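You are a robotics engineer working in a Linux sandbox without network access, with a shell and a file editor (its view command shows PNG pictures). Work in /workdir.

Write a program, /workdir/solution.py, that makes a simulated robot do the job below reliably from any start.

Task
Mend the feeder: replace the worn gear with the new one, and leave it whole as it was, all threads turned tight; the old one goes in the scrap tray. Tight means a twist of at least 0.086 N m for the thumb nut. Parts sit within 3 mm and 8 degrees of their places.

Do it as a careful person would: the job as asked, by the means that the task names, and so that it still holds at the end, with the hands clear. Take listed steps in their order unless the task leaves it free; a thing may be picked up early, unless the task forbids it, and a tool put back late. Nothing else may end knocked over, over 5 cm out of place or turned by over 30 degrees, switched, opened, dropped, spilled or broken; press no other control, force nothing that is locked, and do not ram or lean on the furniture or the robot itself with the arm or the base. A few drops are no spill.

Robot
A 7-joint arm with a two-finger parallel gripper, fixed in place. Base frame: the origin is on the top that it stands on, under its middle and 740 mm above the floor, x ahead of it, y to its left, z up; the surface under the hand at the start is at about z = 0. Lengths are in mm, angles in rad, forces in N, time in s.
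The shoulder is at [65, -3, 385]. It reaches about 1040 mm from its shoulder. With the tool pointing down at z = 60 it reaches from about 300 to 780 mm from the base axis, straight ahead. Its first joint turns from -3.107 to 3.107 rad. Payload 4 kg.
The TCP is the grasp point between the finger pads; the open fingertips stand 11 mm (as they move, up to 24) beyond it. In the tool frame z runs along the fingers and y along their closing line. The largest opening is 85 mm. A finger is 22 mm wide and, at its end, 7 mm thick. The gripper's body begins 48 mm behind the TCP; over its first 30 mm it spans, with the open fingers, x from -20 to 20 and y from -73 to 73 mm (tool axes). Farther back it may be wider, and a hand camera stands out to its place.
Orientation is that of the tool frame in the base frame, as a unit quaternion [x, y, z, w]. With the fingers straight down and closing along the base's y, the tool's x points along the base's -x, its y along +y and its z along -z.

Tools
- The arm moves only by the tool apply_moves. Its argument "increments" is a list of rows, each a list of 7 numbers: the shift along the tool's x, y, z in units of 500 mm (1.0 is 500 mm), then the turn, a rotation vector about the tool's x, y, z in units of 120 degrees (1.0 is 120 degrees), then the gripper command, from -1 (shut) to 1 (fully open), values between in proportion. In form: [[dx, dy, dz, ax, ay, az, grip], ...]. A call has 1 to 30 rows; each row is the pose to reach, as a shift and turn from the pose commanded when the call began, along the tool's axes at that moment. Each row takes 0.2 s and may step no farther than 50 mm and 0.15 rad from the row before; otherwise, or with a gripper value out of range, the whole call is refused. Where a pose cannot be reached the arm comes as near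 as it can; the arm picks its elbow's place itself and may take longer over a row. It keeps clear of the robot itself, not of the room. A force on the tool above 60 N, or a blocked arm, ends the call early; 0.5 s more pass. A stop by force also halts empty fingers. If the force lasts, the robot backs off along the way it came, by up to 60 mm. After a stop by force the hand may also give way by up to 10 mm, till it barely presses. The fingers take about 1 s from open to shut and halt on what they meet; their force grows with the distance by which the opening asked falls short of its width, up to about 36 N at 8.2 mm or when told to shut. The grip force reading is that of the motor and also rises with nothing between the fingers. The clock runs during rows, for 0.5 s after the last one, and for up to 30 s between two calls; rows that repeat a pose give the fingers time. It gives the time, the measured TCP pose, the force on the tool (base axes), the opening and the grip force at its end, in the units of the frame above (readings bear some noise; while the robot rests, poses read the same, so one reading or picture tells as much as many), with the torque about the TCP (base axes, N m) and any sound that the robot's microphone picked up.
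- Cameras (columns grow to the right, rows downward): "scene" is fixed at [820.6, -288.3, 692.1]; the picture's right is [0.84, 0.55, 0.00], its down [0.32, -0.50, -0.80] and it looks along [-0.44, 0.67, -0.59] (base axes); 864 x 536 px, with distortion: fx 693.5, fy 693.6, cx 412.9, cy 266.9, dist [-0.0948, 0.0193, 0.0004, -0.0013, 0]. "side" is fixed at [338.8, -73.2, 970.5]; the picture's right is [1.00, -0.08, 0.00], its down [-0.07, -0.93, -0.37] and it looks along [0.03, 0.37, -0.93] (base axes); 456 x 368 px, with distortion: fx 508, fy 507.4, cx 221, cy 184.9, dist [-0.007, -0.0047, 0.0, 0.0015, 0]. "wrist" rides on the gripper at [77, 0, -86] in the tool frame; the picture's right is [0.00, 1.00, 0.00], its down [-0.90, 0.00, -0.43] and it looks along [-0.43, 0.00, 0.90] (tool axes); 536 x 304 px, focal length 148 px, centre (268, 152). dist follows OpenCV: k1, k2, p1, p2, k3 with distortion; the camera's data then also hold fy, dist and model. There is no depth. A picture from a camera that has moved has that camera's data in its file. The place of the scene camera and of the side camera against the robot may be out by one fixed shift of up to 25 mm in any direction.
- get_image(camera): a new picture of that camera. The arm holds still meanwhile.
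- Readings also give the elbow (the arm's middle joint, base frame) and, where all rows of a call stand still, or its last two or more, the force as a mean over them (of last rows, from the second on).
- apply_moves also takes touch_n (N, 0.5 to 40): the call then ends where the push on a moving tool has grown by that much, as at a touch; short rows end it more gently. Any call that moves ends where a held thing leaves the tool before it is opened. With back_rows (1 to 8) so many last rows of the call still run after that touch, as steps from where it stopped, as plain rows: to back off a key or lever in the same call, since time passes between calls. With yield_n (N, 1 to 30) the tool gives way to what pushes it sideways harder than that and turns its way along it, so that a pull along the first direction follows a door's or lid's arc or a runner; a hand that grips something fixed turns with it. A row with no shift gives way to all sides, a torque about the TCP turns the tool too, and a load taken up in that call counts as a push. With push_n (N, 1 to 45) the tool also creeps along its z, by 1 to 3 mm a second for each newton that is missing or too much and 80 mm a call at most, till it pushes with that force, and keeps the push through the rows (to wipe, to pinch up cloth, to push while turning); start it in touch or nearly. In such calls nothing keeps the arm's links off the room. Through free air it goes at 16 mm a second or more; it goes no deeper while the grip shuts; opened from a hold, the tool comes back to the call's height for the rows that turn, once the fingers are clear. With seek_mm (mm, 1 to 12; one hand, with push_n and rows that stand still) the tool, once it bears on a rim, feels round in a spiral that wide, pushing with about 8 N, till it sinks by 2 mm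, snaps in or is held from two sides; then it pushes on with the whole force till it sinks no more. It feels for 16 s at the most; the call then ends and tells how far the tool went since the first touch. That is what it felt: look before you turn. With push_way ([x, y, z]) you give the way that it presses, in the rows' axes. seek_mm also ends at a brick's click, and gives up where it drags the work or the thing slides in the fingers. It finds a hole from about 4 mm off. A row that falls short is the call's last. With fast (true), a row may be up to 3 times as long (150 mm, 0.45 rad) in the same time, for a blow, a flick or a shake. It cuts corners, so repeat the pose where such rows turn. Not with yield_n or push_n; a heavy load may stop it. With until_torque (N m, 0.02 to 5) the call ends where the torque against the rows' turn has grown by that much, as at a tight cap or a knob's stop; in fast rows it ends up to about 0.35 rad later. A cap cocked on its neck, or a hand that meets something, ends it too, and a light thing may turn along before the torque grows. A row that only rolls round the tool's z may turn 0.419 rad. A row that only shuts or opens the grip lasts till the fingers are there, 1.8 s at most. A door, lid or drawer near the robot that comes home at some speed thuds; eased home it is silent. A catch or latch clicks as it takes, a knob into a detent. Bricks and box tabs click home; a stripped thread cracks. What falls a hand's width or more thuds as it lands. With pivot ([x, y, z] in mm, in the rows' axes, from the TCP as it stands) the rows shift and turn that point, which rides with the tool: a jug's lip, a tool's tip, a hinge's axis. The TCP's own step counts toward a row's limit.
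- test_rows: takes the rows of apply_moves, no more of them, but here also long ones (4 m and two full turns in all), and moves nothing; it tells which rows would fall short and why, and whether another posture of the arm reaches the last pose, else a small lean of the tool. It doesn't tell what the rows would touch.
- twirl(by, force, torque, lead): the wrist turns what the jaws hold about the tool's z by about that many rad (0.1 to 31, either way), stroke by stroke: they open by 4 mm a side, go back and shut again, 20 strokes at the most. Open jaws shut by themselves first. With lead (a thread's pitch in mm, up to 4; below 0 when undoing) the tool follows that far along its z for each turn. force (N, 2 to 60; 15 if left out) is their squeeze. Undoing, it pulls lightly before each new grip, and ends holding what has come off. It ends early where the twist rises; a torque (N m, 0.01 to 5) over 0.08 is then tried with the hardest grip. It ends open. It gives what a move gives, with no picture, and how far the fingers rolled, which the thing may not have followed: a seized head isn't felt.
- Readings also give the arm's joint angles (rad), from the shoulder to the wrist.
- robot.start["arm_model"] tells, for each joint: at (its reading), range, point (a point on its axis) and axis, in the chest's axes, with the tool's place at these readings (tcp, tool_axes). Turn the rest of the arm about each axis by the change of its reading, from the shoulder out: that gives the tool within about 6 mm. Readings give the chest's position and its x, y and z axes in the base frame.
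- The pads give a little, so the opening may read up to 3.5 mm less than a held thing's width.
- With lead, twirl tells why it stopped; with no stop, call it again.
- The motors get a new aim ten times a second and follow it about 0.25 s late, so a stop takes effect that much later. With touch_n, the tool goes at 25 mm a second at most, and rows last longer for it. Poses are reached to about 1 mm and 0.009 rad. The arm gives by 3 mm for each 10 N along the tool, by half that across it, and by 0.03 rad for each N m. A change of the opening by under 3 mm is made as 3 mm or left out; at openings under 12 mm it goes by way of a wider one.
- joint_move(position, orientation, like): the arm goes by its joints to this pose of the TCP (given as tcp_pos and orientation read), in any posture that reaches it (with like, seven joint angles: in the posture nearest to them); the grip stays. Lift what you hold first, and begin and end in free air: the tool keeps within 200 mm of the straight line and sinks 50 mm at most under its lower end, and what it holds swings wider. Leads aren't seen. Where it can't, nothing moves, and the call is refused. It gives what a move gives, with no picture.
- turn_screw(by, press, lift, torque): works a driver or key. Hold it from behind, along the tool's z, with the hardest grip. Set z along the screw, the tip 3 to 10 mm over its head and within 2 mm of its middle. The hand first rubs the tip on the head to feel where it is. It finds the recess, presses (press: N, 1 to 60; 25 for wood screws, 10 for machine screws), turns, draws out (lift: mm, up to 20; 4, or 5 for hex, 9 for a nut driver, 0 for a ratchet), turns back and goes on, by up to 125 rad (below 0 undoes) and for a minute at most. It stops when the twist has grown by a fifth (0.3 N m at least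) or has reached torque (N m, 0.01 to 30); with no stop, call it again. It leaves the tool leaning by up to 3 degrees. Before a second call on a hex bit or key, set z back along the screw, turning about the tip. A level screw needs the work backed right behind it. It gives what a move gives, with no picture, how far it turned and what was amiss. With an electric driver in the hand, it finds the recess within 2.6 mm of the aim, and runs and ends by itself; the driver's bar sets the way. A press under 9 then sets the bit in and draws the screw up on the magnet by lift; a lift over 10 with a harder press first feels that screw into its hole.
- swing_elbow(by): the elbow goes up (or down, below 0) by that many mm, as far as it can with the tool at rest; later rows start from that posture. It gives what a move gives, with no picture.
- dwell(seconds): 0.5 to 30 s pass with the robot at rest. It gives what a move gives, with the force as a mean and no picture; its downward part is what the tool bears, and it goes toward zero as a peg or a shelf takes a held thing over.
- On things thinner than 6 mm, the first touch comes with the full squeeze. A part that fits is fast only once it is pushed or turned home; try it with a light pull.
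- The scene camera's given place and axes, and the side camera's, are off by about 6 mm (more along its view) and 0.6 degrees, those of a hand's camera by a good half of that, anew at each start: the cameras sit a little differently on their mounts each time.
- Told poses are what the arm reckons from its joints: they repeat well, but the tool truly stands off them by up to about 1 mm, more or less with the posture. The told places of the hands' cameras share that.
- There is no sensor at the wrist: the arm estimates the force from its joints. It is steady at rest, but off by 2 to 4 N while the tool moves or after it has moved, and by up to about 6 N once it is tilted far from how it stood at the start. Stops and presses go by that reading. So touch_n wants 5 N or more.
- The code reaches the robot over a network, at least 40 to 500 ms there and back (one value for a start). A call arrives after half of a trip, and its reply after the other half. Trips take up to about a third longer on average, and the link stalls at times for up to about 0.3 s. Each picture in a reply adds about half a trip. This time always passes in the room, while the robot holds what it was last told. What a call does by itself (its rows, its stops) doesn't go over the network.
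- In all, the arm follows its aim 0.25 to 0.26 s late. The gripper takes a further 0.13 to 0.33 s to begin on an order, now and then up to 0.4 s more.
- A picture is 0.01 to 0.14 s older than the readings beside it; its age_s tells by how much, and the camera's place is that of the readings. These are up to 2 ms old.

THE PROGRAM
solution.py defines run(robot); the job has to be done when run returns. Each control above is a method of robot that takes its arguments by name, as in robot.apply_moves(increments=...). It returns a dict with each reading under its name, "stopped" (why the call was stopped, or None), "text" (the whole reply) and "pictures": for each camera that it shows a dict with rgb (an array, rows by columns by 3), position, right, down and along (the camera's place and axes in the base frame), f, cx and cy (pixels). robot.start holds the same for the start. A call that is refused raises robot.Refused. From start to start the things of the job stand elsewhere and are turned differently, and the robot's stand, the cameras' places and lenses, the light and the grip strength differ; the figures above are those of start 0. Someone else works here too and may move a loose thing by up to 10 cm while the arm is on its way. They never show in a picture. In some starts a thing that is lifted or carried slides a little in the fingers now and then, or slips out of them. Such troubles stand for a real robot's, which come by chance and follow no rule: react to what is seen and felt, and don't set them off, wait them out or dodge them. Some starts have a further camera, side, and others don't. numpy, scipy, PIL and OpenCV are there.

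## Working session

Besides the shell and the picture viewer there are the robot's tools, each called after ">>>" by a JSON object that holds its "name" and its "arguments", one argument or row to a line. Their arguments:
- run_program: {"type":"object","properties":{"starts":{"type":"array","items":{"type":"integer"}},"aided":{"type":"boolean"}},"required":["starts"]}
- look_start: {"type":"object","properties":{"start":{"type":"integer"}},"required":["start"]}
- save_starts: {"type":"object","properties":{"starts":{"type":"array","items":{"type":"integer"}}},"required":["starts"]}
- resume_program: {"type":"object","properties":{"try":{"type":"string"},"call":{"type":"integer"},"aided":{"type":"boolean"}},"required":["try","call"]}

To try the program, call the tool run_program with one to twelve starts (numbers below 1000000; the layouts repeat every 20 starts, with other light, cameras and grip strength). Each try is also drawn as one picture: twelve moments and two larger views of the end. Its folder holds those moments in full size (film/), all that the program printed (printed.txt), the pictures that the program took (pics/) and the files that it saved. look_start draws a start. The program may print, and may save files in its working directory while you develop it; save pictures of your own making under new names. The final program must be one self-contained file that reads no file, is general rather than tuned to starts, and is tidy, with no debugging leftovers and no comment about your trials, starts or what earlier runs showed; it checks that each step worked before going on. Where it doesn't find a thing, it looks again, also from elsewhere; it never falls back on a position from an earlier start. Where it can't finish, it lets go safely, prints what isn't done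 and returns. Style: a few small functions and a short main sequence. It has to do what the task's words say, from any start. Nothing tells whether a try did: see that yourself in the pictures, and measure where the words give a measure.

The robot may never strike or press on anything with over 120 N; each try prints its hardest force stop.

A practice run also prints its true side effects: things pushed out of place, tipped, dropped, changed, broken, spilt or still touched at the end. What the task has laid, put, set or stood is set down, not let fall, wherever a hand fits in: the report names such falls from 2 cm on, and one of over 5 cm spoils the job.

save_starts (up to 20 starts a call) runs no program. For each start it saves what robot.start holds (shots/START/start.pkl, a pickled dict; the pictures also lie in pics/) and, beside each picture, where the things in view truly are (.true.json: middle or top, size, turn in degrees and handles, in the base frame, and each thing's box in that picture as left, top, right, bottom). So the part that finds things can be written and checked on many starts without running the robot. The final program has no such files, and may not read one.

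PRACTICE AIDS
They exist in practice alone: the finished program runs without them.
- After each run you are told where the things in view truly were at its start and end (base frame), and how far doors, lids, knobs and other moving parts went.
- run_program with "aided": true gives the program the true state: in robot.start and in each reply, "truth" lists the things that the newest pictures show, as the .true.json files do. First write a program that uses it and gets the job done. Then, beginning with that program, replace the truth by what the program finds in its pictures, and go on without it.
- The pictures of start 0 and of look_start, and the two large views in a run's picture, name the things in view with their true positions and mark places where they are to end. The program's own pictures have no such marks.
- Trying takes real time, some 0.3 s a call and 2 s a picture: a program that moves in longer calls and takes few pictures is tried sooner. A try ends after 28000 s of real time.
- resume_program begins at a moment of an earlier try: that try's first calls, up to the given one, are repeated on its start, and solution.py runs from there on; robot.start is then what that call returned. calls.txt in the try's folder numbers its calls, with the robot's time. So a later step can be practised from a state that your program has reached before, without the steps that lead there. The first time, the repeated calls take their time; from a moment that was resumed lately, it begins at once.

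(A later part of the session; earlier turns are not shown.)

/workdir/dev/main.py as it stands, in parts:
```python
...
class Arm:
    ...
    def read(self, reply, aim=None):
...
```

```bash
cd /workdir && sed -n 1,520p dev/main.py
```

```text
"""Mend the filament feeder: nuts and fan off, worn gear to the scrap tray, new gear on, fan and nuts back.

Lengths are in mm and angles in rad, in the base frame. The hand's yaw is the way from the TCP to its camera.
"""
from dataclasses import dataclass

import cv2
import numpy as np
from scipy import ndimage
from scipy.optimize import least_squares
from scipy.spatial.transform import Rotation as Rot

# The feeder, about its motor shaft.
PLATE = np.array([60.5, 42.3])
PLATE_TOP, GEAR_SEAT, FAN_SEAT, NUT_SEAT = 4.0, 51.0, 70.0, 91.0
STUDS = (np.array([15.5, 15.5]), np.array([-15.5, -15.5]))
TRAY_FLOOR = 4.0

# The hand.
CAMERA_OUT, CAMERA_UP, FINGERTIPS = 77.0, 86.0, 23.5
WRIST_RANGE = 2.4
LOW_Z, CARRY_Z, SURVEY_Z, CLEAR_Z = 80.0, 150.0, 300.0, 400.0
TOUCH = 6.0
TWIST, PITCH, THREAD = 0.18, 0.7, 4.7
PINCH, LEANS = (-4.0, 0.0, 21.5), np.radians([-12, 58])
UPRIGHT, LYING, UPSIDE_DOWN = 0.0, np.pi / 2, np.pi


class Failed(Exception):
    """The job cannot go on."""


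class Retry(Exception):
    """A step has to begin again."""


def note(*a):
    pass


# ---------------------------------------------------------------- colours, as log ratios against the bench's wood

def tints(image):
    red, green, blue = np.moveaxis(np.log(np.maximum(image, 0.02)), -1, 0)
    return red - green, green - blue, green


def wood(warm, yellow, light):
    return (abs(warm - 0.02) < 0.13) & (abs(yellow - 0.03) < 0.22) & (light > -1.1)


def blue(warm, yellow, light):
    return (warm < -0.4) & (yellow < -0.6)


def red(warm, yellow, light):
    return warm > 0.6


def brass(warm, yellow, light):
    return np.minimum(yellow, yellow - warm) > 0.16 + 0.4 * np.clip(light + 0.35, 0, 0.3)


def grey(warm, yellow, light):
    return (abs(warm + 0.24) < 0.14) & (abs(yellow + 0.42) < 0.2) & (light > -1.2)


def black(warm, yellow, light):
    return (light < -1.1) & (abs(warm + 0.1) < 0.35) & (abs(yellow + 0.25) < 0.4)


def ground(*shades):
    return wood(*shades) | blue(*shades) | red(*shades)


@dataclass(eq=False)
class Part:
    name: str
    width: float
    height: float
    hold: float                 # height of the TCP over its foot when it is gripped upright
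    opening: float              # of the fingers at its seat
    way_in: float               # how far it slides down its shaft or studs
    mark: tuple                 # round mark on its top: radius, radius of the face round it, +1 light or -1 dark
    solids: tuple               # from the foot up: radius, lower end, upper end, colour
    square: bool = False
    threaded: bool = False
    seated: bool = True
    seat: np.ndarray = None
    place: np.ndarray = None    # the point under its middle on what it rests on
    tilt: float = UPRIGHT
    yaw: float = 0.0            # the way of an edge or, when it lies, from its foot to its top
    turn: float = 0.0           # in the hand: its yaw against the hand's
    offset: float = 0.0         # in the hand: how far its middle stands out towards the camera

    def middle_height(self, tilt):
        return (self.width if tilt == LYING else self.height) / 2

    def grip_height(self):
        return self.hold if self.tilt == UPRIGHT else max(25.5, self.middle_height(self.tilt) + 18)


def feeder_parts():
    """The new gear, the worn gear, the fan and the two thumb nuts."""
    return (Part("new gear", 11.7, 15, 31.3, 17.5, 12.5, (2.5, 5.2, -1), ((5.5, 0, 15, brass),), seated=False),
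            Part("worn gear", 11.5, 15, 31.8, 17.5, 12.5, None, ((5.5, 0, 15, black),)),
            Part("fan", 40, 21, 26.0, 58, 30.5, (7.3, 11, 1), ((20, 0, 11, grey), (20, 11, 21, black)), square=True),
            *(Part(f"{which} nut", 17, 14, 28.5, 29, 4.8, (2.2, 6.5, -1), ((4.5, 0, 4.5, grey), (8.5, 4.5, 14, grey)),
                   threaded=True) for which in ("first", "second")))


# ---------------------------------------------------------------- geometry

def heading(angle):
    return np.array([np.cos(angle), np.sin(angle)])


def azimuth(point):
    return np.arctan2(point[1], point[0])


def nearest(angle, to, period=2 * np.pi):
    return angle + period * np.round((to - angle) / period)


def turned(points, angle):
    return np.asarray(points) @ np.array([heading(angle), heading(angle + np.pi / 2)])


def at(xy, z):
    return np.array([xy[0], xy[1], z], float)


def pointing_down(yaw, lean=0.0):
    """The hand's orientation; with a lean above 0 its fingertips swing out to the camera's side."""
    return Rot.from_euler("yxz", [lean, np.pi, yaw])


def grid(centre, half, step):
    ticks = np.arange(-round(half / step), round(half / step) + 1) * step
    return np.dstack(np.meshgrid(centre[0] + ticks, centre[1] + ticks))


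def grown(mask, cells):
    return ndimage.distance_transform_edt(~mask) <= cells if mask.any() else mask


def blobs(mask):
    labels, count = ndimage.label(mask, np.ones((3, 3)))
    return [labels == k for k in range(1, count + 1)]


# ---------------------------------------------------------------- pictures

class View:
    """A picture with its camera; its colours are divided by that of the wood."""

    def __init__(self, picture, mount=np.zeros(6)):
        self.picture = picture
        self.centre = np.array([picture["cx"], picture["cy"]]) - 0.5
        self.focal = np.array([picture["f"], picture.get("fy", picture["f"])])
        self.remount(mount)
        image = picture["rgb"].astype(np.float32) + 8
        warm, yellow, light = tints(image)
        bench = (warm > 0.08) & (warm < 0.55) & (yellow > 0.22) & (light > 4.0)
        self.image = image / np.median(image[bench] if bench.any() else image.reshape(-1, 3), axis=0)

    def remount(self, mount):
        told = Rot.from_matrix(np.column_stack([self.picture[k] for k in ("right", "down", "along")]))
        self.position = self.picture["position"] + told.apply(mount[:3])
        self.axes = (told * Rot.from_rotvec(mount[3:])).as_matrix()

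    def pixels(self, points):
        local = (points - self.position) @ self.axes
        flat = np.clip(local[..., :2] / np.maximum(local[..., 2:], 1e-3), -3, 3)
        k1, k2 = self.picture.get("dist", (0, 0))[:2]
        r2 = np.minimum((flat ** 2).sum(-1, keepdims=True), 1)
        return flat * (1 + k1 * r2 + k2 * r2 ** 2) * self.focal + self.centre

    def hits(self, pixels, z):
        rays = np.insert((pixels - self.centre) / self.focal, 2, 1, axis=-1) @ self.axes.T
        return self.position[:2] + rays[..., :2] * (z - self.position[2]) / rays[..., 2:]

    def plan(self, xy, z, without_hand=False):
        """The colours seen at the points xy of the level z; NaN where they are out of sight."""
        pixels = self.pixels(np.insert(xy, 2, z, axis=-1)).astype(np.float32)
        colours = cv2.remap(self.image, pixels, None, cv2.INTER_CUBIC, borderValue=[np.nan] * 3)
        if without_hand:
            across, below = np.moveaxis((pixels - self.centre) / self.focal, -1, 0)
            colours[below > 0.7 * np.maximum(abs(across) - 0.47, 0) - 0.03] = np.nan
        return colours


def find_mark(view, part, guess, z, reach):
    """The middle of the round mark on a part's top at the level z, and the mark's contrast."""
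    inner, outer, sign = part.mark
    step = 0.2
    radii = np.linalg.norm(grid((0, 0), outer + 1, step), axis=2)
    disc = np.clip(inner - radii + 0.5, 0, 1)
    ring = np.clip(np.minimum(radii - inner, outer - radii) + 0.5, 0, 1)
    xy = grid(guess, reach + outer + 1, step)
    shade = np.nan_to_num(view.plan(xy, z)[..., 1])
    shade = np.log(np.maximum(shade, 0.05)) if sign < 0 else shade
    score = sign * cv2.filter2D(shade, -1, disc / disc.sum() - ring / ring.sum())
    score[np.linalg.norm(xy - guess[:2], axis=2) > reach] = -9
    peak = np.unravel_index(score.argmax(), score.shape)
    weights = np.maximum(score - score[peak] + 0.06 * abs(score[peak]), 0) * (np.linalg.norm(xy - xy[peak], axis=2) < 2)
    return np.tensordot(weights, xy) / max(weights.sum(), 1e-9), score[peak]


def covers(view, part, foot):
    """Whether the part's colour fills the outer ring of its top when it stands at foot."""
    xy = grid(foot, part.width / 2, 0.5)
    radii = np.linalg.norm(xy - foot[:2], axis=2)
    ring = (radii > 0.28 * part.width) & (radii < part.width / 2 - 0.8)
    share = part.solids[-1][3](*tints(view.plan(xy, foot[2] + part.height)))[ring].mean()
    note('covers', part.name, share)
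    return share > 0.4


def silhouette_match(view, shades, bodies, foot, half, step):
    """How well the bodies' silhouettes cover their colours, for each shift of them in the plan; and their area.
    Only their upper sides must show the colour, since polished walls mirror the bench."""
    free, match = np.ones(grid(foot, half, step).shape[:2], np.float32), 0
    for corners, colour in sorted(bodies, key=lambda body: np.linalg.norm(body[0].mean(0) - view.position)):
        likeness = np.float32(np.maximum(colour(*shades), 0.6 * ~ground(*shades)) - 0.5)
        outline = np.int32(16 * (view.hits(view.pixels(corners), foot[2]) - foot[:2] + half) / step)
        for points, least in ((outline[corners[:, 2] > corners[:, 2].mean() - 2], -0.5), (outline, -0.1)):
            stencil = free * cv2.fillConvexPoly(np.zeros_like(free), cv2.convexHull(points), 1, shift=4)
            match += cv2.matchTemplate(np.maximum(likeness, least), stencil, cv2.TM_CCORR)
            free -= stencil
    return match, (1 - free).sum()


def fit_pose(views, part, foot, tilts):
    """The pose near foot whose silhouettes suit the views best: quality up to 0.5, place, tilt and yaw."""
    step, half, reach = 0.5, round(part.width) + 12, 8
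    sides = 4 if part.square else 16
    rim = heading((np.arange(sides) + 0.5) * 2 * np.pi / sides).T / np.cos(np.pi / sides)
    solids = [([at(radius * corner, z - part.height / 2) for corner in rim for z in ends], colour)
              for radius, *ends, colour in part.solids]
    shades = [tints(view.plan(grid(foot, half + reach, step), foot[2])) for view in views]
    fits = []
    for tilt in tilts:
        for yaw in np.radians(range(0, 360, 10) if tilt == LYING else range(0, 90, 3) if part.square else [0]):
            turn, middle = Rot.from_euler("yz", [tilt, yaw]), foot + [0, 0, part.middle_height(tilt)]
            bodies = [(middle + turn.apply(corners), colour) for corners, colour in solids]
            match, area = map(sum, zip(*(silhouette_match(*seen, bodies, foot, half, step) for seen in zip(views, shades))))
            place = at(grid(foot, reach, step).reshape(-1, 2)[match.argmax()], foot[2])
            fits.append((match.max(), match.max() / area, place, tilt, yaw))
    note('pose', part.name, [round(float(max(f[0] for f in fits if f[3] == t)) / 4 / len(views)) for t in tilts], *max(fits, key=lambda fit: fit[0])[1:])
    return max(fits, key=lambda fit: fit[0])[1:]


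def find_plates(view, centre, half):
    """Blue patches about as large as the feeder's plate: (share of wood round it, middle, size, yaw), best first."""
    xy = grid(centre, half, 3.0)
    colours = view.plan(xy, PLATE_TOP)
    is_wood, found = wood(*tints(colours)), []
    for patch in blobs(ndimage.binary_closing(blue(*tints(colours)), iterations=2)):
        if 2500 < 9 * patch.sum() < 20000:
            middle, size, angle = cv2.minAreaRect(xy[patch].astype(np.float32))
            share = is_wood[grown(patch, 9) & ~grown(patch, 3)].mean()
            if share > 0.3 and 250 < np.linalg.norm(middle) < 850 and max(size) < 220:
                yaw = np.radians(angle + 90 * (size[0] < size[1]))
                found.append((share, np.array(middle), np.sort(size)[::-1], yaw))
    return sorted(found, key=lambda plate: -plate[0])


def plate_edges(view, centre, yaw):
    """Pixels on the plate's outline where it borders on wood, with the outward normal of each in the plate's axes."""
    across = np.arange(-7, 7.01, 0.25)
    pixels, normals = [], []
    for normal in np.array([(1, 0), (-1, 0), (0, 1), (0, -1)]):
        along = normal[::-1] * (PLATE - 12)
        stations = normal * PLATE + np.outer(np.linspace(-1, 1, 12), along)
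        xy = centre + turned(stations[:, None] + across[:, None] * normal, yaw)
        for line, colours in zip(xy, view.plan(xy, PLATE_TOP)):
            if wood(*tints(colours[-8:])).all() and blue(*tints(colours[:8])).all():
                blueness = colours[:, 2] - colours[:, 0]
                inside, outside = blueness[:8].mean(), blueness[-8:].mean()
                share = np.clip(((blueness - outside) / (inside - outside) - 0.2) / 0.6, 0, 1).mean()
                pixels.append(view.pixels(at(line[0] + share * (line[-1] - line[0]), PLATE_TOP)))
                normals.append(normal)
    return np.reshape(pixels, (-1, 2)), np.reshape(normals, (-1, 2))


def fit_feeder(views, fan, centre, yaw):
    """Fits the camera's mount and the feeder's pose to the fan's hub and the plate's outline in all views."""
    prior = np.array([4, 4, 7, 0.006, 0.006, 0.006, 50, 50, 1, 0.6, 0.6])
    first = np.r_[np.zeros(6), centre, yaw, PLATE]

    def misfits(guess):
        parts = [(guess - first) / prior]
        for view, hub, (pixels, normals) in zip(views, hubs, edges):
            view.remount(guess[:6])
            outline = turned(view.hits(pixels, PLATE_TOP) - guess[6:8], -guess[8])
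            parts += [(view.hits(hub, NUT_SEAT) - guess[6:8]) / 0.15,
                      ((outline * normals).sum(1) - abs(normals) @ guess[9:]) / 0.8]
        return np.concatenate(parts)

    best = first
    for reach in (12, 3, 3):
        hubs = [v.pixels(at(find_mark(v, fan, best[6:8], NUT_SEAT, reach)[0], NUT_SEAT)) for v in views]
        edges = [plate_edges(v, best[6:8], best[8]) for v in views]
        best = least_squares(misfits, best, loss="soft_l1", x_scale=prior).x
    scatter = np.sqrt(np.mean(misfits(best) ** 2))
    note('fit', best, scatter, [len(e[0]) for e in edges], np.array([v.hits(h, NUT_SEAT) - best[6:8] for v, h in zip(views, hubs)]).ravel())
    return best[:6], best[6:8], best[8], scatter


# ---------------------------------------------------------------- the bench round the feeder

class Bench:
    """A plan of the bench from the newest pictures, how high things stand on it, and the parts of the job."""
    STEP = 3.0

    def __init__(self, centre, yaw, parts):
        self.centre, self.yaw, self.parts = centre, yaw, parts
        self.xy = grid(centre, 480, self.STEP)
        self.radius, self.reach = self.distance(centre), self.distance(np.zeros(2))
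        self.plate = (abs(turned(self.xy - centre, -yaw)) < PLATE + 2).all(2)
        self.colours = np.full((*self.radius.shape, 3), np.nan, np.float32)
        self.walls = self.heights = None

    def distance(self, point):
        return np.linalg.norm(self.xy - point[:2], axis=2)

    def others(self, part):
        return [other for other in self.parts if other is not part and other.place is not None]

    def add(self, view):
        colours = view.plan(self.xy, 0.0, without_hand=True)
        seen = np.isfinite(colours[..., 0])
        self.colours[seen] = colours[seen]

    def raise_walls(self):
        """Takes all that is wide and not wood (leaflet, robot's stand, floor) for walls that lean away."""
        shades = tints(self.colours)
        bare = wood(*shades)
        strange = ~bare & ~grown(red(*shades), 3) & ~grown(self.plate, 4)
        solid = ndimage.binary_fill_holes(strange) & ~bare | ndimage.binary_closing(strange, iterations=2)
        core = ndimage.distance_transform_edt(solid) > 12
        self.walls = grown(core, 15) & ~bare | grown(core, 11)
        slope = np.clip(15 + 2.3 * (self.radius - self.radius[self.walls].min(initial=480)), 0, 275)
        self.heights = np.maximum.reduce([slope * self.walls, 6 * self.plate, 58 * (self.radius < 56) * self.plate,
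                                          106 * (self.radius < 32), 95 * (self.reach < 235)])

    def clutter(self):
        return ~wood(*tints(self.colours)) | (self.heights > 0)

    def trays(self):
        return ndimage.binary_fill_holes(red(*tints(self.colours))) & ~self.plate

    def foot(self, xy):
        """The point at xy on the bench, the plate or the tray's floor."""
        cell = self.distance(xy).argmin()
        return at(xy, PLATE_TOP if self.plate.flat[cell] else TRAY_FLOOR * self.trays().flat[cell])

    def safe_z(self, start, end):
        """The lowest TCP height at which the hand, turned any way, passes over all between two points."""
        way = end[:2] - start[:2]
        along = np.clip((self.xy - start[:2]) @ way / max(way @ way, 1e-6), 0, 1)
        off = np.linalg.norm(self.xy - start[:2] - along[..., None] * way, axis=2)
        return max(self.heights[off < reach].max(initial=0) + over for reach, over in ((45, 44), (85, -35), (112, -55)))

    def free_spot(self, part, roomy):
        """The nearest clear spot for the part; a roomy one also takes the hand laid back towards the robot."""
        taken = np.any([self.clutter()] + [self.distance(other.place) < 22 for other in self.others(part)], axis=0)
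        room, off_walls = (ndimage.distance_transform_edt(~mask) * self.STEP for mask in (taken, self.walls))
        cost = (self.radius + 8 * np.maximum(50 - room, 0) + 8 * np.maximum(130 - off_walls, 0)
                + 3 * np.maximum(125 - self.radius, 0) + 5 * np.maximum(abs(self.reach - 530) - 150, 0)
                + 600 * np.maximum(abs(azimuth(self.xy.T).T) - 1.4, 0))
        if roomy:
            cost += 5 * np.maximum(580 - self.reach, 0) + 8 * np.maximum(165 - self.radius, 0)
            for back, wide in ((0, 75), (70, 85), (130, 65), (190, 40)):
                cells = (self.xy * (1 - back / np.maximum(self.reach, 1))[..., None] - self.xy[0, 0]) / self.STEP
                cost += 15 * np.maximum(wide - ndimage.map_coordinates(room, [cells[..., 1], cells[..., 0]], order=1), 0)
        note('spot', roomy, self.xy[np.unravel_index(cost.argmin(), cost.shape)], cost.min())
        return at(self.xy[np.unravel_index(cost.argmin(), cost.shape)], 0)

    def best_yaw(self, tcp, part, opening, yaws, now):
        """Of the given yaws, that which leaves the hand most room at tcp."""
        heights = np.maximum(self.heights, 25 * (self.clutter() & ~grown(self.plate, 2)))
        distance = self.distance(tcp)
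        near = (heights > 0) & (distance < 160) & ((distance > 0.75 * part.width + 8) | (self.heights > 6))
        points, tops = self.xy[near] - tcp[:2], heights[near] - tcp[2]
        # Fingers, knuckles, body, wrist and camera: middle and half length along the yaw, half width, lowest level.
        boxes = ((0, 11, opening / 2 + 9, -25), (0, 15, opening / 2 + 30, 10), (0, 20, opening / 2 + 35, 48),
                 (-10, 45, 40, 72), (65, 35, 45, 68))

        def cost(yaw):
            x, y = turned(points, -yaw).T
            gaps = [np.max([abs(x - middle) - long, abs(y) - wide, low - tops], axis=0) for middle, long, wide, low in boxes]
            return np.exp(-np.array(gaps) / 5).sum() / 20 + 0.02 * abs(yaw - now) + 0.01 * (yaw - azimuth(tcp)) ** 2

        return min(yaws, key=cost)

    def sightings(self, part, largest):
        """Middles of free-standing patches with the part's colours and about its size, but for its twin's."""
        shades, area = tints(self.colours), max(part.width, part.height) ** 2 / self.STEP ** 2
        mask = np.any([solid[3](*shades) for solid in part.solids], axis=0) & ~self.walls & (self.radius > 34)
        if part.square:
            mask = ndimage.binary_fill_holes(ndimage.binary_closing(mask))
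        thick = ndimage.distance_transform_edt(mask) * self.STEP > min(part.width, part.height) / 2 - 3
        bare, twins = ground(*shades), [other.place for other in self.others(part) if other.solids == part.solids]
        middles = [self.xy[patch].mean(0) for patch in blobs(mask) if 0.06 * area < patch.sum() < largest * area
                   and thick[patch].any() and bare[grown(patch, 3) & ~grown(patch, 1)].mean() > 0.4]
        return [xy for xy in middles if all(np.linalg.norm(xy - twin[:2]) > 10 for twin in twins)]

    def tray(self):
        """The middle of the red tray nearest to the feeder, or None."""
        trays = [self.xy[patch].mean(0) for patch in blobs(self.trays()) if 7000 < patch.sum() * self.STEP ** 2 < 20000]
        return min(trays, key=lambda xy: np.linalg.norm(xy - self.centre), default=None)


# ---------------------------------------------------------------- the arm

class Arm:
    """Moves in the base frame; keeps track of the pose that a call's rows start from and of the part in the hand."""

    def __init__(self, robot):
        self.robot = robot
        self.opening, self.load = 85.0, None
        self.mount = np.zeros(6)
        self.base = np.array(robot.start["arm_model"]["point"][0][:2])
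        self.read(robot.start)

    def read(self, reply, aim=None):
        self.reply = reply
        self.pos, self.turn = np.array(reply["tcp_pos"], float), Rot.from_quat(reply["orientation"])
        self.width, self.stopped = reply["grip_width"], reply.get("stopped")
        self.yaw = nearest(azimuth(self.turn.apply([0, 1, 0])) + np.pi / 2, azimuth(self.pos) + reply["joint angles"][6])
        self.lean = np.arcsin(self.turn.apply([0, 0, 1])[:2] @ heading(self.yaw))
        self.aim = self.pos, self.turn
        if aim and not self.stopped:
            shift, twist = self.pos - aim[0], (aim[1].inv() * self.turn).as_rotvec()
            if np.linalg.norm(shift) < 2.5 and np.linalg.norm(twist) < 0.025:
                self.aim = aim[0] + 0.3 * shift, aim[1] * Rot.from_rotvec(0.3 * twist)

    def check_load(self):
        if self.load and self.reply["finger_force"] < 15:
            self.read(self.robot.dwell(seconds=1.0))
        if self.load and abs(self.width - self.load.width) > 4:
            lost, self.load = self.load, None
            lost.place = at(self.pos, 0)
            raise Retry(f"the {lost.name} is not in the fingers")

    def rows(self, poses, **options):
        pos, turn = self.aim
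        rows = [[*turn.inv().apply(p - pos) / 500, *(turn.inv() * t).as_rotvec(degrees=True) / 120, self.opening / 42.5 - 1]
                for p, t in poses]
        reply = self.robot.apply_moves(increments=np.array(rows).tolist(), **options)
        self.read(reply, None if "push_n" in options else poses[-1])
        self.check_load()

    def go(self, pos, yaw=None, lean=0.0, step=40.0, **options):
        """Straight to pos; tells whether the hand got there."""
        start = np.r_[self.aim[0], self.yaw, self.lean]
        way = np.r_[pos, self.yaw if yaw is None else yaw, lean] - start
        count = int(max(np.linalg.norm(way[:3]) / (min(step, 25) if self.load else step), np.linalg.norm(way[3:]) / 0.12)) + 1
        poses = [(pose[:3], pointing_down(*pose[3:])) for pose in start + np.outer(np.arange(1, count + 1) / count, way)]
        for first in range(0, count, 24):
            self.rows(poses[first:first + 24], **options)
            if self.stopped:
                return False
        return np.linalg.norm(self.pos - pos) < 3

    def rise(self, by, step=8.0):
        return self.go(self.aim[0] + [0, 0, by], lean=self.lean, step=step)

    def take(self, part):
        self.opening, self.load = 0.0, part
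        self.rows([self.aim])

    def let_go(self, opening, rise):
        self.opening, self.load = min(opening, 85.0), None
        self.rows([self.aim])
        if rise:
            self.rise(rise)

    def press(self, force, **options):
        self.rows([self.aim] * 4, push_n=force, **options)

    def twirl(self, **options):
        """Tells how far the fingers rolled."""
        self.load = None
        self.read(self.robot.twirl(**options))
        self.opening = self.width if self.reply["finger_force"] < 10 else 0.0
        return abs(self.reply["fingers rolled"])

    def unwind(self):
        """Brings wrist and elbow back to the middle of their ranges."""
        self.go(self.aim[0], azimuth(self.pos))
        self.raise_elbow()

    def raise_elbow(self):
        if abs(self.reply["joint angles"][2]) > 0.5:
            self.read(self.robot.swing_elbow(by=300))
            self.check_load()

    def swing_to(self, bearing, reach, z):
        """By the joints to a pose with the elbow up and the wrist in the middle of its range."""
        lean = (reach - 350) / 450
        try:
            self.read(self.robot.joint_move(position=at(self.base + reach * heading(bearing), z).tolist(),
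                                            orientation=pointing_down(bearing).as_quat().tolist(),
                                            like=[bearing, lean, 0, 1.6 - lean, 0, 1.5, 0]))
            return True
        except self.robot.Refused:
            return False

    def hoist(self, xy):
        """High over xy. Where the stand's post bars the way, the arm backs off it, folds up and turns inside it."""
        goal, reach = azimuth(xy - self.base), np.linalg.norm(xy - self.base)
        self.go(at(self.pos, CLEAR_Z))
        if self.swing_to(goal, reach, CLEAR_Z):
            return
        here = azimuth(self.pos[:2] - self.base)
        side = np.sign(here - goal)
```

```bash
cd /workdir && sed -n 520,945p dev/main.py
```

```text
        side = np.sign(here - goal)
        back, past = np.clip(here + 0.6 * side, -2.9, 2.9), goal - 0.6 * side
        self.go(at(self.base + 420 * heading(back), CLEAR_Z + 50), self.yaw + back - here)
        for pose in ((back, 400, 480), (back, 100, 560), (past, 100, 560), (past, 400, 480), (goal, reach, CLEAR_Z)):
            arrived = self.swing_to(*pose)
            note(pose, arrived, self.reply['joint angles'], self.reply['elbow'])
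        if not arrived:
            self.go(at(xy, CLEAR_Z), goal)
            self.raise_elbow()

    def look(self):
        return View(self.robot.get_image(camera="wrist")["pictures"]["wrist"], self.mount)


def in_range(yaws, xy):
    """Those of the yaws that the wrist can take over xy."""
    yaws = nearest(np.asarray(yaws, float), azimuth(xy))
    return yaws[abs(yaws - azimuth(xy)) < WRIST_RANGE]


def travel(arm, bench, pos, yaw):
    """Up, across at a safe height and down to pos."""
    z = max(bench.safe_z(arm.pos, pos), LOW_Z if np.linalg.norm(pos[:2] - arm.pos[:2]) > 30 else 0, min(pos[2], CARRY_Z))
    if arm.pos[2] < z - 3:
        arm.go(at(arm.aim[0], z))
    if not arm.go(at(pos, max(z, pos[2])), yaw):
        arm.raise_elbow()
        if not arm.go(at(pos, max(z, pos[2])), yaw):
            raise Retry("the arm falls short")
    free_z = max(bench.safe_z(pos, pos), pos[2])
    if free_z < z - 1:
        arm.go(at(pos, free_z), yaw, step=25)
    if pos[2] < min(free_z, z) - 1 and not arm.go(pos, yaw, step=5, touch_n=2 * TOUCH):
        raise Retry("the way down is blocked")


def look_down(arm, bench, xy, z, yaw):
    """A picture from right over xy."""
    tcp = xy - CAMERA_OUT * heading(yaw)
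    travel(arm, bench, at(tcp, max(z, bench.safe_z(tcp, tcp))), yaw)
    view = arm.look()
    bench.add(view)
    return view


# ---------------------------------------------------------------- finding things

def find_feeder(arm):
    """Middle and yaw of the blue plate, seen from above."""
    seen = [plate for picture in arm.robot.start["pictures"].values() for plate in find_plates(View(picture), (0, 0), 900)]
    guesses = [plate[1] for plate in sorted(seen, key=lambda plate: -plate[0])]
    for guess in guesses + [500 * heading(angle) for angle in (0.5, -0.3, 1.2, -1.0)]:
        arm.hoist(guess)
        for _ in range(2):
            plates = [p for p in find_plates(arm.look(), guess, 450) if abs(p[2] - 2 * PLATE).max() < 18]
            if not plates:
                break
            _, guess, _, yaw = plates[0]
            if arm.pos[2] < CLEAR_Z - 20:
                return guess, yaw
            arm.go(at(guess - CAMERA_OUT * heading(arm.yaw), SURVEY_Z + 10))
    raise Failed("the feeder was not found")


def measure_feeder(arm, fan, centre, yaw):
    """Looks at the feeder from all round: this gives its exact pose and the hand camera's true mount."""
    views = []
    for turn in azimuth(centre) + np.array([-2.1, 0, 2.1]):
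        if not views:
            arm.go(at(centre, 220), turn)
        for back in (0, 65):
            arm.go(at(centre - back * heading(turn), 140), turn)
            views.append(arm.look())
    arm.mount, centre, yaw, scatter = fit_feeder(views, fan, centre, yaw)
    if scatter > 2:
        raise Failed("the feeder could not be measured")
    return centre, nearest(yaw, azimuth(centre), np.pi)


def survey(arm, bench):
    """Maps the bench from high over the feeder."""
    arm.go(at(arm.aim[0], max(arm.pos[2], 200)))
    for turn in sorted(azimuth(bench.centre) + np.array([-1.05, 0, 1.05]), key=lambda turn: turn * np.sign(azimuth(bench.centre) - arm.yaw)):
        arm.go(at(bench.centre - 55 * heading(turn), SURVEY_Z), turn)
        bench.add(arm.look())
    bench.raise_walls()


def map_bench(arm, parts):
    """Finds and measures the feeder, gives the parts their seats and maps the bench."""
    bench = Bench(*measure_feeder(arm, parts[2], *find_feeder(arm)), parts)
    seats = [(np.zeros(2), z) for z in (GEAR_SEAT, GEAR_SEAT, FAN_SEAT)] + [(stud, NUT_SEAT) for stud in STUDS]
    for part, (xy, z) in zip(parts, seats):
        part.seat = at(bench.centre + turned(xy, bench.yaw), z)
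    survey(arm, bench)
    return bench


def look_closely(arm, bench, xy, z):
    """A picture from right over xy, with the hand on the side where it can come lowest."""
    def cost(yaw):
        tcp = xy - CAMERA_OUT * heading(yaw)
        return max(bench.safe_z(tcp, tcp), z) / 40 + max(abs(np.linalg.norm(tcp) - 520) - 200, 0) / 10 + abs(yaw - arm.yaw)

    return look_down(arm, bench, xy, z, min(in_range(arm.yaw + np.arange(12) * np.pi / 6, xy), key=cost))


def side_views(arm, bench, part, foot):
    """Two slanting pictures of a part, from opposite sides and between the open fingers."""
    arm.opening, views = 85.0, []
    for side in sorted(azimuth(foot) + np.array([-1.4, 1.4]), key=lambda side: abs(side - arm.yaw)):
        z = max(bench.safe_z(foot, at(foot[:2] + 25 * heading(side), 0)), foot[2] + max(part.width, part.height) + 38)
        tcp = foot[:2] + (0.6 * (z + CAMERA_UP) - CAMERA_OUT) * heading(side)
        travel(arm, bench, at(tcp, max(z, bench.safe_z(tcp, tcp))), side)
        views.append(arm.look())
    return views


def inspect(arm, bench, part, guess, fallen):
    """Looks closely at guess; True if the part is there, and then its pose is noted."""
    for _ in range(2):
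        view = look_closely(arm, bench, guess, 110)
        near = [xy for xy in bench.sightings(part, 1.7) if np.linalg.norm(xy - guess) < 25]
        if not near:
            return False
        last, guess = guess, min(near, key=lambda xy: np.linalg.norm(xy - guess))
        if np.linalg.norm(guess - last) < 12:
            break
    foot = bench.foot(guess)
    views = [view, *side_views(arm, bench, part, foot)] if fallen else [view]
    quality, place, tilt, yaw = fit_pose(views, part, foot, (UPRIGHT, LYING, UPSIDE_DOWN) if fallen else (UPRIGHT,))
    if quality < 0.2 or tilt == UPRIGHT and part.mark and find_mark(view, part, place, place[2] + part.height, 4)[1] < 0.12:
        return False
    part.place, part.tilt, part.yaw = place, tilt, yaw if tilt == LYING else nearest(yaw, part.yaw, np.pi / 2)
    return True


def looks_round(arm, bench, xy):
    """Yields before and after each of a series of looks at the bench: over xy, then from more and more sides."""
    yield
    look_closely(arm, bench, xy, 230)
    yield
    survey(arm, bench)
    yield
    for post in bench.centre + 170 * heading(np.arange(6) * np.pi / 3).T:
        if 330 < np.linalg.norm(post) < 740:
            look_down(arm, bench, post, 230, azimuth(post))
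            yield


def locate(arm, bench, part, fallen=False):
    """Finds a loose part: first where it was last, then all over the bench."""
    def remoteness(xy):
        return np.linalg.norm(xy - last) + 100 * grown(bench.plate, 3).flat[bench.distance(xy).argmin()]

    last, tried = (part.seat if part.place is None else part.place)[:2], []
    if part.place is not None and inspect(arm, bench, part, last, fallen):
        return
    for count, _ in enumerate(looks_round(arm, bench, last)):
        guesses = [xy for xy in bench.sightings(part, 4) if 260 < np.linalg.norm(xy) < 830
                   and all(np.linalg.norm(xy - old) > 8 for old in tried)]
        for guess in sorted(guesses, key=remoteness)[:count + 1]:
            if inspect(arm, bench, part, guess, fallen):
                return
            tried.append(guess)
    raise Retry(f"the {part.name} was not found")


def locate_tray(arm, bench):
    """The middle of the tray's floor, as seen just now from right over it."""
    for _ in looks_round(arm, bench, bench.centre):
        for _ in range(3):
            guess = bench.tray()
            if guess is None:
                break
            look_closely(arm, bench, guess, CARRY_Z)
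            tray = bench.tray()
            if tray is not None and np.linalg.norm(tray - guess) < 12:
                return at(tray, TRAY_FLOOR)
    raise Failed("the scrap tray was not found")


def on_seat(arm, bench, part):
    return covers(look_closely(arm, bench, bench.centre, CARRY_Z), part, part.seat)


# ---------------------------------------------------------------- handling

def grasp(arm, part, foot, yaw):
    """Lowers the open fingers round the part that rests at foot, and shuts them."""
    goal = foot + [0, 0, part.grip_height()]
    arm.go(goal, yaw, step=4, touch_n=TOUCH + 2)
    if arm.pos[2] > goal[2] + 3:
        raise Retry(f"the fingers met something beside the {part.name}")
    arm.take(part)
    part.turn, part.offset = nearest(0, part.yaw - yaw, np.pi / 2), (foot - arm.pos)[:2] @ heading(yaw)


def pick_up(arm, bench, part):
    """Takes a loose part whose pose has just been seen."""
    arm.opening = part.width + 16
    tcp = part.place + [0, 0, part.grip_height()]
    period = np.pi if part.tilt == LYING else np.pi / 2 if part.square else np.pi / 12
    yaws = in_range(part.yaw + np.arange(0, 6.2, period), tcp)
    yaw = bench.best_yaw(tcp, part, arm.opening, yaws, arm.yaw)
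    travel(arm, bench, tcp + [0, 0, 28], yaw)
    if part.tilt == UPRIGHT and part.mark:
        place, contrast = find_mark(arm.look(), part, part.place[:2], part.place[2] + part.height, 7)
        note('close', part.name, place, contrast)
        if contrast < 0.12:
            raise Retry(f"the {part.name} has moved")
        part.place[:2] = place
    grasp(arm, part, part.place, yaw)
    arm.rise(30, step=10)


def set_down(arm, bench, part, foot):
    """Lowers the held part till it touches, and lets it go."""
    opening, tcp = part.width + 14, foot + [0, 0, part.grip_height()]
    yaw = bench.best_yaw(tcp, part, opening, in_range(arm.yaw + np.arange(24) * np.pi / 12, foot), arm.yaw)
    travel(arm, bench, tcp + [0, 0, 18], yaw)
    arm.go(tcp - [0, 0, 9], yaw, step=2, touch_n=TOUCH)
    part.place, part.yaw = at(arm.pos, foot[2]), yaw + part.turn
    arm.let_go(opening, 35)


def put_by(arm, bench, part, roomy=False):
    """Sets the held part down on a spot that is seen to be clear."""
    for _ in range(3):
        spot = bench.free_spot(part, roomy)
        travel(arm, bench, at(spot, max(LOW_Z, bench.safe_z(spot, spot))), arm.yaw)
        bench.add(arm.look())
        if not bench.clutter()[bench.distance(spot) < 38].any():
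            break
    set_down(arm, bench, part, spot)


def tumble(arm, bench, part):
    """Turns a part a quarter over: takes it with the hand leaning forward and puts it down with the hand laid back."""
    def move(height, yaw, lean, **options):
        arm.go(part.place + [0, 0, height] - pointing_down(yaw, lean).apply(PINCH), yaw, lean, **options)

    outward = azimuth(part.place)
    yaw = nearest(part.yaw, outward, 2 * np.pi if part.tilt == LYING else np.pi / 2)
    arm.opening = part.width + 16
    travel(arm, bench, at(part.place, LOW_Z), yaw)
    move(part.width + 12, yaw, LEANS[0])
    move(part.middle_height(part.tilt) + 0.5, yaw, LEANS[0], step=3, touch_n=TOUCH)
    arm.take(part)
    move(part.width + 12, yaw, LEANS[0], step=8)
    move(part.width + 12, outward, 0)
    move(part.width + 12, outward, LEANS[1])
    move(2, outward, LEANS[1], step=2, touch_n=TOUCH)
    arm.let_go(part.width + 16, 55)
    arm.go(at(part.place, LOW_Z + 20), outward)
    arm.raise_elbow()


def settle(arm, bench, part):
    """After a mishap: empties the hand and leaves the part on its seat, or standing upright and free on the bench."""
    if arm.load:
        arm.go(at(arm.pos, max(arm.pos[2], LOW_Z, bench.safe_z(arm.pos, arm.pos))), step=8)
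        put_by(arm, bench, part)
    else:
        arm.let_go(max(arm.width + 6, arm.opening) if arm.width > 3 else 20, max(5, bench.safe_z(arm.pos, arm.pos) - arm.pos[2]))
        arm.go(at(arm.pos, max(arm.pos[2], LOW_Z)))
        arm.unwind()
    by_feeder = part.place is None or np.linalg.norm(part.place[:2] - bench.centre) < 70
    part.seated = by_feeder and on_seat(arm, bench, part)
    if part.seated:
        part.tilt = UPRIGHT
        return
    locate(arm, bench, part, fallen=True)
    if part.tilt != UPRIGHT:
        pick_up(arm, bench, part)
        put_by(arm, bench, part, roomy=True)
        for _ in range(4):
            locate(arm, bench, part, fallen=True)
            if part.tilt == UPRIGHT:
                return
            tumble(arm, bench, part)
        raise Retry(f"the {part.name} does not stand upright")


# ---------------------------------------------------------------- on and off the feeder

def unscrew(arm, nut):
    if not arm.go(nut.seat + [0, 0, nut.hold - 0.5], step=4, touch_n=TOUCH + 2):
        raise Retry(f"the fingers met something beside the {nut.name}")
    for _ in range(6):
        arm.twirl(by=-31, lead=-PITCH)
        if arm.opening == 0:
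            return arm.take(nut)
    raise Retry(f"the {nut.name} does not come off")


def take_off(arm, bench, part):
    """Lifts a part off its seat."""
    arm.opening = part.opening
    part.yaw = azimuth(part.seat) if part.threaded else bench.yaw
    travel(arm, bench, at(part.seat, CARRY_Z - 15), part.yaw)
    if part.threaded:
        unscrew(arm, part)
    else:
        grasp(arm, part, part.seat, part.yaw)
    if not arm.go(at(arm.pos if part.threaded else part.seat, CARRY_Z), step=6):
        arm.let_go(part.opening, 5)
        raise Retry(f"the {part.name} is stuck")
    part.seated = False
    if part.threaded:
        arm.unwind()


def fit_on(arm, bench, part):
    """Lowers the held part over its shaft or studs, feeling for the way in."""
    yaw = azimuth(part.seat) if part.threaded else nearest(bench.yaw - part.turn * part.square, azimuth(bench.centre), np.pi)
    home = part.seat[2] + part.hold + THREAD * part.threaded
    goal = part.seat[:2] - part.offset * heading(yaw)
    travel(arm, bench, at(goal, max(CARRY_Z, home + part.way_in + 16)), yaw)
    arm.go(at(goal, home - 5), yaw, step=2.5, touch_n=TOUCH)
    note('fit', part.name, arm.pos[2] - home)
    force = 5 if part.threaded else 12
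    arm.press(force, **({"seek_mm": 3} if arm.pos[2] > home + part.way_in / 3 else {}))
    note('fit2', part.name, arm.pos[2] - home)
    if arm.pos[2] > home + max(part.way_in / 2, 3.5):
        raise Retry(f"the {part.name} does not go on")
    part.place = part.seat.copy()


def push_home(arm, part):
    """Presses on the part's top with the fingertips, and feels that it is all the way down."""
    top = part.seat[2] + part.height + FINGERTIPS
    arm.let_go(part.opening, top + 14 - arm.pos[2])
    arm.let_go(max(part.width - 14, 0), 0)
    arm.go(at(part.seat, top - 3), step=2, touch_n=TOUCH)
    arm.press(10)
    note('push', part.name, arm.pos[2] - top)
    if abs(arm.pos[2] - top) > 3:
        raise Retry(f"the {part.name} is not home")


def tighten(arm, nut):
    """Screws the nut down till it takes the twist; that has to come at the end of its thread."""
    rolled = 0
    for _ in range(5):
        rolled += arm.twirl(by=31, lead=PITCH, torque=TWIST)
        if arm.stopped:
            break
    note('tight', rolled, arm.stopped)
    if "rose to the torque" not in (arm.stopped or "") or rolled * PITCH / (2 * np.pi) < 0.7 * THREAD:
        raise Retry(f"the {nut.name} is not tight on its seat")
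    arm.let_go(nut.opening, CARRY_Z - arm.pos[2])
    arm.unwind()


# ---------------------------------------------------------------- the steps of the job

def remove(arm, bench, part):
    if part.seated:
        take_off(arm, bench, part)
        put_by(arm, bench, part)


def scrap(arm, bench, part):
    if part.seated:
        take_off(arm, bench, part)
    else:
        pick_up(arm, bench, part)
    set_down(arm, bench, part, locate_tray(arm, bench))
    look_closely(arm, bench, part.place[:2], 110)
    if not any(np.linalg.norm(xy - part.place[:2]) < 25 for xy in bench.sightings(part, 1.7)):
        raise Retry(f"the {part.name} is not seen in the tray")


def mount(arm, bench, part):
    remove(arm, bench, part)
    locate(arm, bench, part)
    pick_up(arm, bench, part)
    fit_on(arm, bench, part)
    (tighten if part.threaded else push_home)(arm, part)
    part.seated = on_seat(arm, bench, part)
    if not part.seated:
        raise Retry(f"the {part.name} is not seen on its seat")


def attempt(arm, bench, step, part):
    """Does a step, and begins it anew after a mishap."""
    for tries in range(8):
        try:
            if tries:
                settle(arm, bench, part)
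            return step(arm, bench, part)
        except (Retry, arm.robot.Refused) as trouble:
            print(f"Again: {trouble}.")
            note('AGAIN', trouble)
    raise Failed(f"too many mishaps with the {part.name}")


def stand_clear(arm, bench):
    """Puts down what the hand still holds, and takes the hand up."""
    try:
        if arm.load:
            put_by(arm, bench, arm.load)
        arm.let_go(max(arm.opening, arm.width + 6), 5)
        arm.go(at(arm.pos, max(arm.pos[2], 220)))
    except (Retry, arm.robot.Refused) as trouble:
        print(f"The hand is not clear: {trouble}.")


def run(robot):
    arm, bench = Arm(robot), None
    parts = gear, worn, fan, first, second = feeder_parts()
    steps = [(remove, first), (remove, second), (remove, fan), (scrap, worn),
             (mount, gear), (mount, fan), (mount, first), (mount, second)]
    try:
        bench = map_bench(arm, parts)
        while steps:
            attempt(arm, bench, *steps[0])
            del steps[0]
        print("The feeder is mended.")
    except (Failed, robot.Refused) as trouble:
        print(f"Stopped: {trouble}. Not done: " + ", ".join(f"{step.__name__} the {part.name}" for step, part in steps))
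    stand_clear(arm, bench)
```

```bash
cd /workdir && cat dev/show.sh dev/sum.py dev/map.py dev/ed.py; grep -E ' v0' runs/024_start1/log.txt | head -3; grep '# pose' runs/024_start1/log.txt | head -3
```

```text
#!/bin/bash
# show.sh run [regex] : compact log
sed -E 's/np.float64//g; s/, /,/g; s/; the commanded pose is now the measured one//; s/apply//; s/ +/ /g' runs/$1/log.txt | grep -E "${2:-.}" | cut -c1-${3:-260}
import sys,re,glob,numpy as np
for d in sys.argv[1:]:
    L=open(d+'/log.txt').read().replace('np.float64','')
    out=[]
    for l in L.splitlines():
        l=l.strip()
        m=re.match(r'# (push|fit2|fit|covers|pose|close) (new gear|worn gear|fan|first nut|second nut) (.*)',l)
        if m:
            v=[float(x) for x in re.findall(r'-?\d+\.?\d*(?:e-?\d+)?',m[3])]
            if m[1]=='push': out.append(f'({v[0]:.1f})')
            elif m[1]=='covers': out.append(f'c{v[0]:.1f}')
            elif m[1]=='close': pass
            elif m[1]=='pose': out.append(f'|{m[2][:3]}'+(f'{v[1]:.2f}'[1:] if len(v)<9 else f'[{v[0]:.0f},{v[1]:.0f},{v[2]:.0f}]q{v[3]:.2f}'))
            else: out.append(f'{"=" if m[1]=="fit" else ">"}{v[0]:.1f}')
        m=re.match(r'# tight ([\d.]+) (.*)',l)
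        if m: out.append(f'T{float(m[1]):.0f}'+('' if 'rose to the torque' in m[2] else '!'+m[2][:40]))
        m=re.match(r'# AGAIN (.*)',l)
        if m: out.append('<<'+m[1][4:].replace('in the fingers','')+'>>')
        if 'left the tool' in l: out.append('SLIP')
        if '# DROP' in l: out.append('DROP:'+l.split()[-1].split('<')[-1])
        if 'take<tumble' in l and 'v0' not in l: out.append('TUMBLE')
        if 'Traceback' in l: out.append('CRASH')
    print(d.split('start')[-1]+':',''.join(x if x[0] in '(=>' else ' '+x for x in out))
import sys, pickle, glob, re, cv2, numpy as np
sys.path.insert(0,'dev'); from main import *
def load(d, upto=999):
    L=open(d+'/log.txt').read()
    f=np.array(re.search(r'# fit \[(.*?)\]',L,re.S)[1].split(),float)
    D=[pickle.load(open(p,'rb')) for p in sorted(glob.glob(d+'/v0*.pkl')+glob.glob(d+'/v1*.pkl'))]
    parts=feeder_parts()
    mv=[View(x['pic']) for x in D if x['who'].startswith('measure')]
    mount,c,yaw,_=fit_feeder(mv,parts[2],f[6:8],f[8])
    b=Bench(c,yaw,parts); n=0
    for x in D[:upto]:
        if re.match('survey|look_down|put_by',x['who']):
            b.add(View(x['pic'],mount))
            if x['who'].startswith('survey'):
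                n+=1
                if n%3==0: b.raise_walls()
    return b,D,mount
if __name__=='__main__':
    tiles=[]
    for a in sys.argv[1:]:
        d,n=a.split(':'); b,D,m=load('runs/'+d,int(n))
        im=np.clip(np.nan_to_num(b.colours)*[170,140,95],0,255).astype(np.uint8)[...,::-1].copy()
        im[b.walls]=im[b.walls]//2+np.uint8([0,60,0])
        im=cv2.resize(im,None,fx=2,fy=2,interpolation=cv2.INTER_NEAREST)
        for p,c in zip(b.parts[:4],((0,255,255),(0,0,0),(255,0,255),(255,255,255))):
            for s in b.sightings(p,4): cv2.circle(im,tuple(((s-b.xy[0,0])/1.5).astype(int).tolist()),9+2*b.parts.index(p),c,1)
        tiles.append(im[::-1])
    cv2.imwrite('/tmp/a.png',np.hstack(tiles))
s=open('/workdir/dev/main.py').read()
def sub(a,b):
    global s
    assert s.count(a)==1,(s.count(a),a)
    s=s.replace(a,b)
def between(a,b,new):
    global s
    assert s.count(a)==1,(s.count(a),a)
    i=s.index(a); j=s.index(b,i+1) if b else len(s)
    s=s[:i]+new+s[j:]
def save(): open('/workdir/dev/main.py','w').write(s)
  3 v001 find_feeder<map_bench ('new', 428, 386, 8, 64, 0) ('cool', 410, 300, 81, 0, 0) ('thum', 426, 315, 98, 0, 0) ('thum', 395, 284, 98, 0, 0) ('worn', 410, 300, 59, 0, 0) ('scra', 522, 399, 13, -162, 0)
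  5 v002 find_feeder<map_bench ('new', 428, 386, 8, 64, 0) ('cool', 410, 300, 81, 0, 0) ('thum', 426, 315, 98, 0, 0) ('thum', 395, 284, 98, 0, 0) ('worn', 410, 300, 59, 0, 0) ('scra', 522, 399, 13, -162, 0)
  8 v003 measure_feeder<map_bench ('new', 428, 386, 8, 64, 0) ('cool', 410, 300, 81, 0, 0) ('thum', 426, 315, 98, 0, 0) ('thum', 395, 284, 98, 0, 0) ('worn', 410, 300, 59, 0, 0) ('scra', 522, 399, 13, -162, 0)
      # pose new gear [56] 0.457 [427.54 386.39   0.  ] 0.0 0.0
      # pose first nut [137] 0.486 [347.49 191.19   0.  ] 0.0 0.0
      # pose first nut [135, 119, 113] 0.376 [572.48  98.8    0.  ] 0.0 0.0
```

```bash
cd /workdir && cat > dev/poses.py <<'EOF'
import sys,re
for d in sys.argv[1:]:
    L=open(d+'/log.txt').read().replace('np.float64','').splitlines(); T=None; out=[]
    for l in L:
        if re.match(r' *\d+ v\d',l): T=re.findall(r"\('([^']+)', (-?\d+), (-?\d+), (-?\d+), (-?\d+), (-?\d+)\)",l) or T
        m=re.match(r' *# pose (.*?) \[(\d+), (\d+), (\d+)\] ([-\d.]+) \[(.*?)\] ([\d.]+) ([\d.]+)',l)
        if m:
            x,y,z=map(float,m[6].split()); t=min(T,key=lambda t:(int(t[1])-x)**2+(int(t[2])-y)**2) if T else None
            out.append(f"{m[1][:3]}[{m[2]},{m[3]},{m[4]}]q{m[5][1:4]} {float(m[7])*57.3:.0f}"+(f"/{t[5]}({t[0][0]}z{t[3]} d{((int(t[1])-x)**2+(int(t[2])-y)**2)**.5:.0f})" if t else ''))
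        if '# AGAIN' in l: out.append('<<'+l.split('AGAIN')[1][5:]+'>>')
        if 'take<tumble' in l and ' v0' not in l: out.append('T'+re.search(r' w([\d.]+)',l)[1])
        if 'MORE' in l and 'reach' in l: out.append('REACH')
        if 'REFUSED' in l: out.append('REFUSED')
    print(d[-7:],' '.join(out))
EOF
python3 dev/poses.py runs/024_start1 runs/024_start11; dev/show.sh 024_start1 '#' 150 | head -60
```

```text
_start1 <<new gear has moved>> fir[135,119,113]q.37 0/0(tz7 d1) T17.9 fir[75,92,83]q.30 90/90(tz9 d0) T17.9 fir[104,105,124]q.36 180/180(tz7 d1) T17.7 fir[82,105,92]q.36 90/90(tz9 d0) T17.9 fir[136,119,112]q.37 0/0(tz7 d1) fan[615,289,208]q.26 0/0(cz11 d0) T40.0 T40.0 fan[155,375,922]q.4 180/90(cz20 d4) T40.5 T40.0 fan[567,277,197]q.24 0/0(cz11 d0)
start11 <<new gear was not found>> fir[135,116,108]q.36 0/0(tz7 d1) T17.6 fir[102,119,104]q.39 90/90(tz9 d2) T18.0 fir[98,103,119]q.34 180/180(tz7 d1) T18.0 fir[89,104,90]q.35 90/90(tz9 d1) T18.0 fir[136,120,111]q.37 0/0(tz7 d1) fan[477,217,147]q.19 0/0(cz11 d1) fan[478,216,140]q.19 0/0(cz11 d1) fan[473,232,146]q.19 0/0(cz11 d1) <<fan was not found>>
 # fit [ 3.25 3.56 6.6 0. -0.01 0.01 410.24 299.69 3.14 60.6 42.35] 0.61 [28,32,29,32,30,36] [ 0.09 -0.13 0.05 0.02 -0. 0.03 -0.18 -0.04 -0.79 0.43 0.
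 # spot False [347.24 191.69] 125.032
 # spot False [473.24 191.69] 125.032
 # spot False [296.24 248.69] 125.224
 # pose new gear [56] 0.457 [427.54 386.39 0. ] 0.0 0.0
 # close new gear [422.56 381.59] 0.015
 # AGAIN the new gear has moved
 # pose first nut [137] 0.486 [347.49 191.19 0. ] 0.0 0.0
 # close first nut [348.06 191.27] 1.079
 # spot True [572.24 98.69] 258.157
 # pose first nut [135,119,113] 0.376 [572.48 98.8 0. ] 0.0 0.0
 # TUMBLE 0 first nut
 # pose first nut [75,92,83] 0.309 [569.98 96.74 0. ] 1.571 3.316
 # TUMBLE 1 first nut
 # pose first nut [104,105,124] 0.366 [567.24 96.34 0. ] 3.142 0.0
 # TUMBLE 2 first nut
 # pose first nut [82,105,92] 0.362 [565.02 93.85 0. ] 1.571 0.175
 # TUMBLE 3 first nut
 # pose first nut [136,119,112] 0.376 [562.34 93.09 0. ] 0.0 0.0
 # close first nut [562.74 93.19] 1.025
 # spot False [404.24 173.69] 126.143
 # pose fan [659] 0.32 [295.81 247.19 0. ] 0.0 1.309
 # close fan [295.68 248.14] 0.832
 # spot True [584.24 11.69] 415.283
 # pose fan [615,289,208] 0.261 [583.97 11.01 0. ] 0.0 1.047
 # TUMBLE 0 fan
 # pose fan [-142,493,-83] 0.294 [575.25 9.37 0. ] 1.571 3.142
 # TUMBLE 1 fan
 # pose fan [155,375,922] 0.4 [578.96 9.13 0. ] 3.142 0.0
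 # TUMBLE 2 fan
 # pose fan [-133,493,-89] 0.295 [571.82 6.93 0. ] 1.571 0.0
 # TUMBLE 3 fan
 # pose fan [567,277,197] 0.245 [570.83 11.09 0. ] 0.0 1.518
 # close fan [570.9 11.85] 0.841
 # spot False [290.24 335.69] 125.284
```

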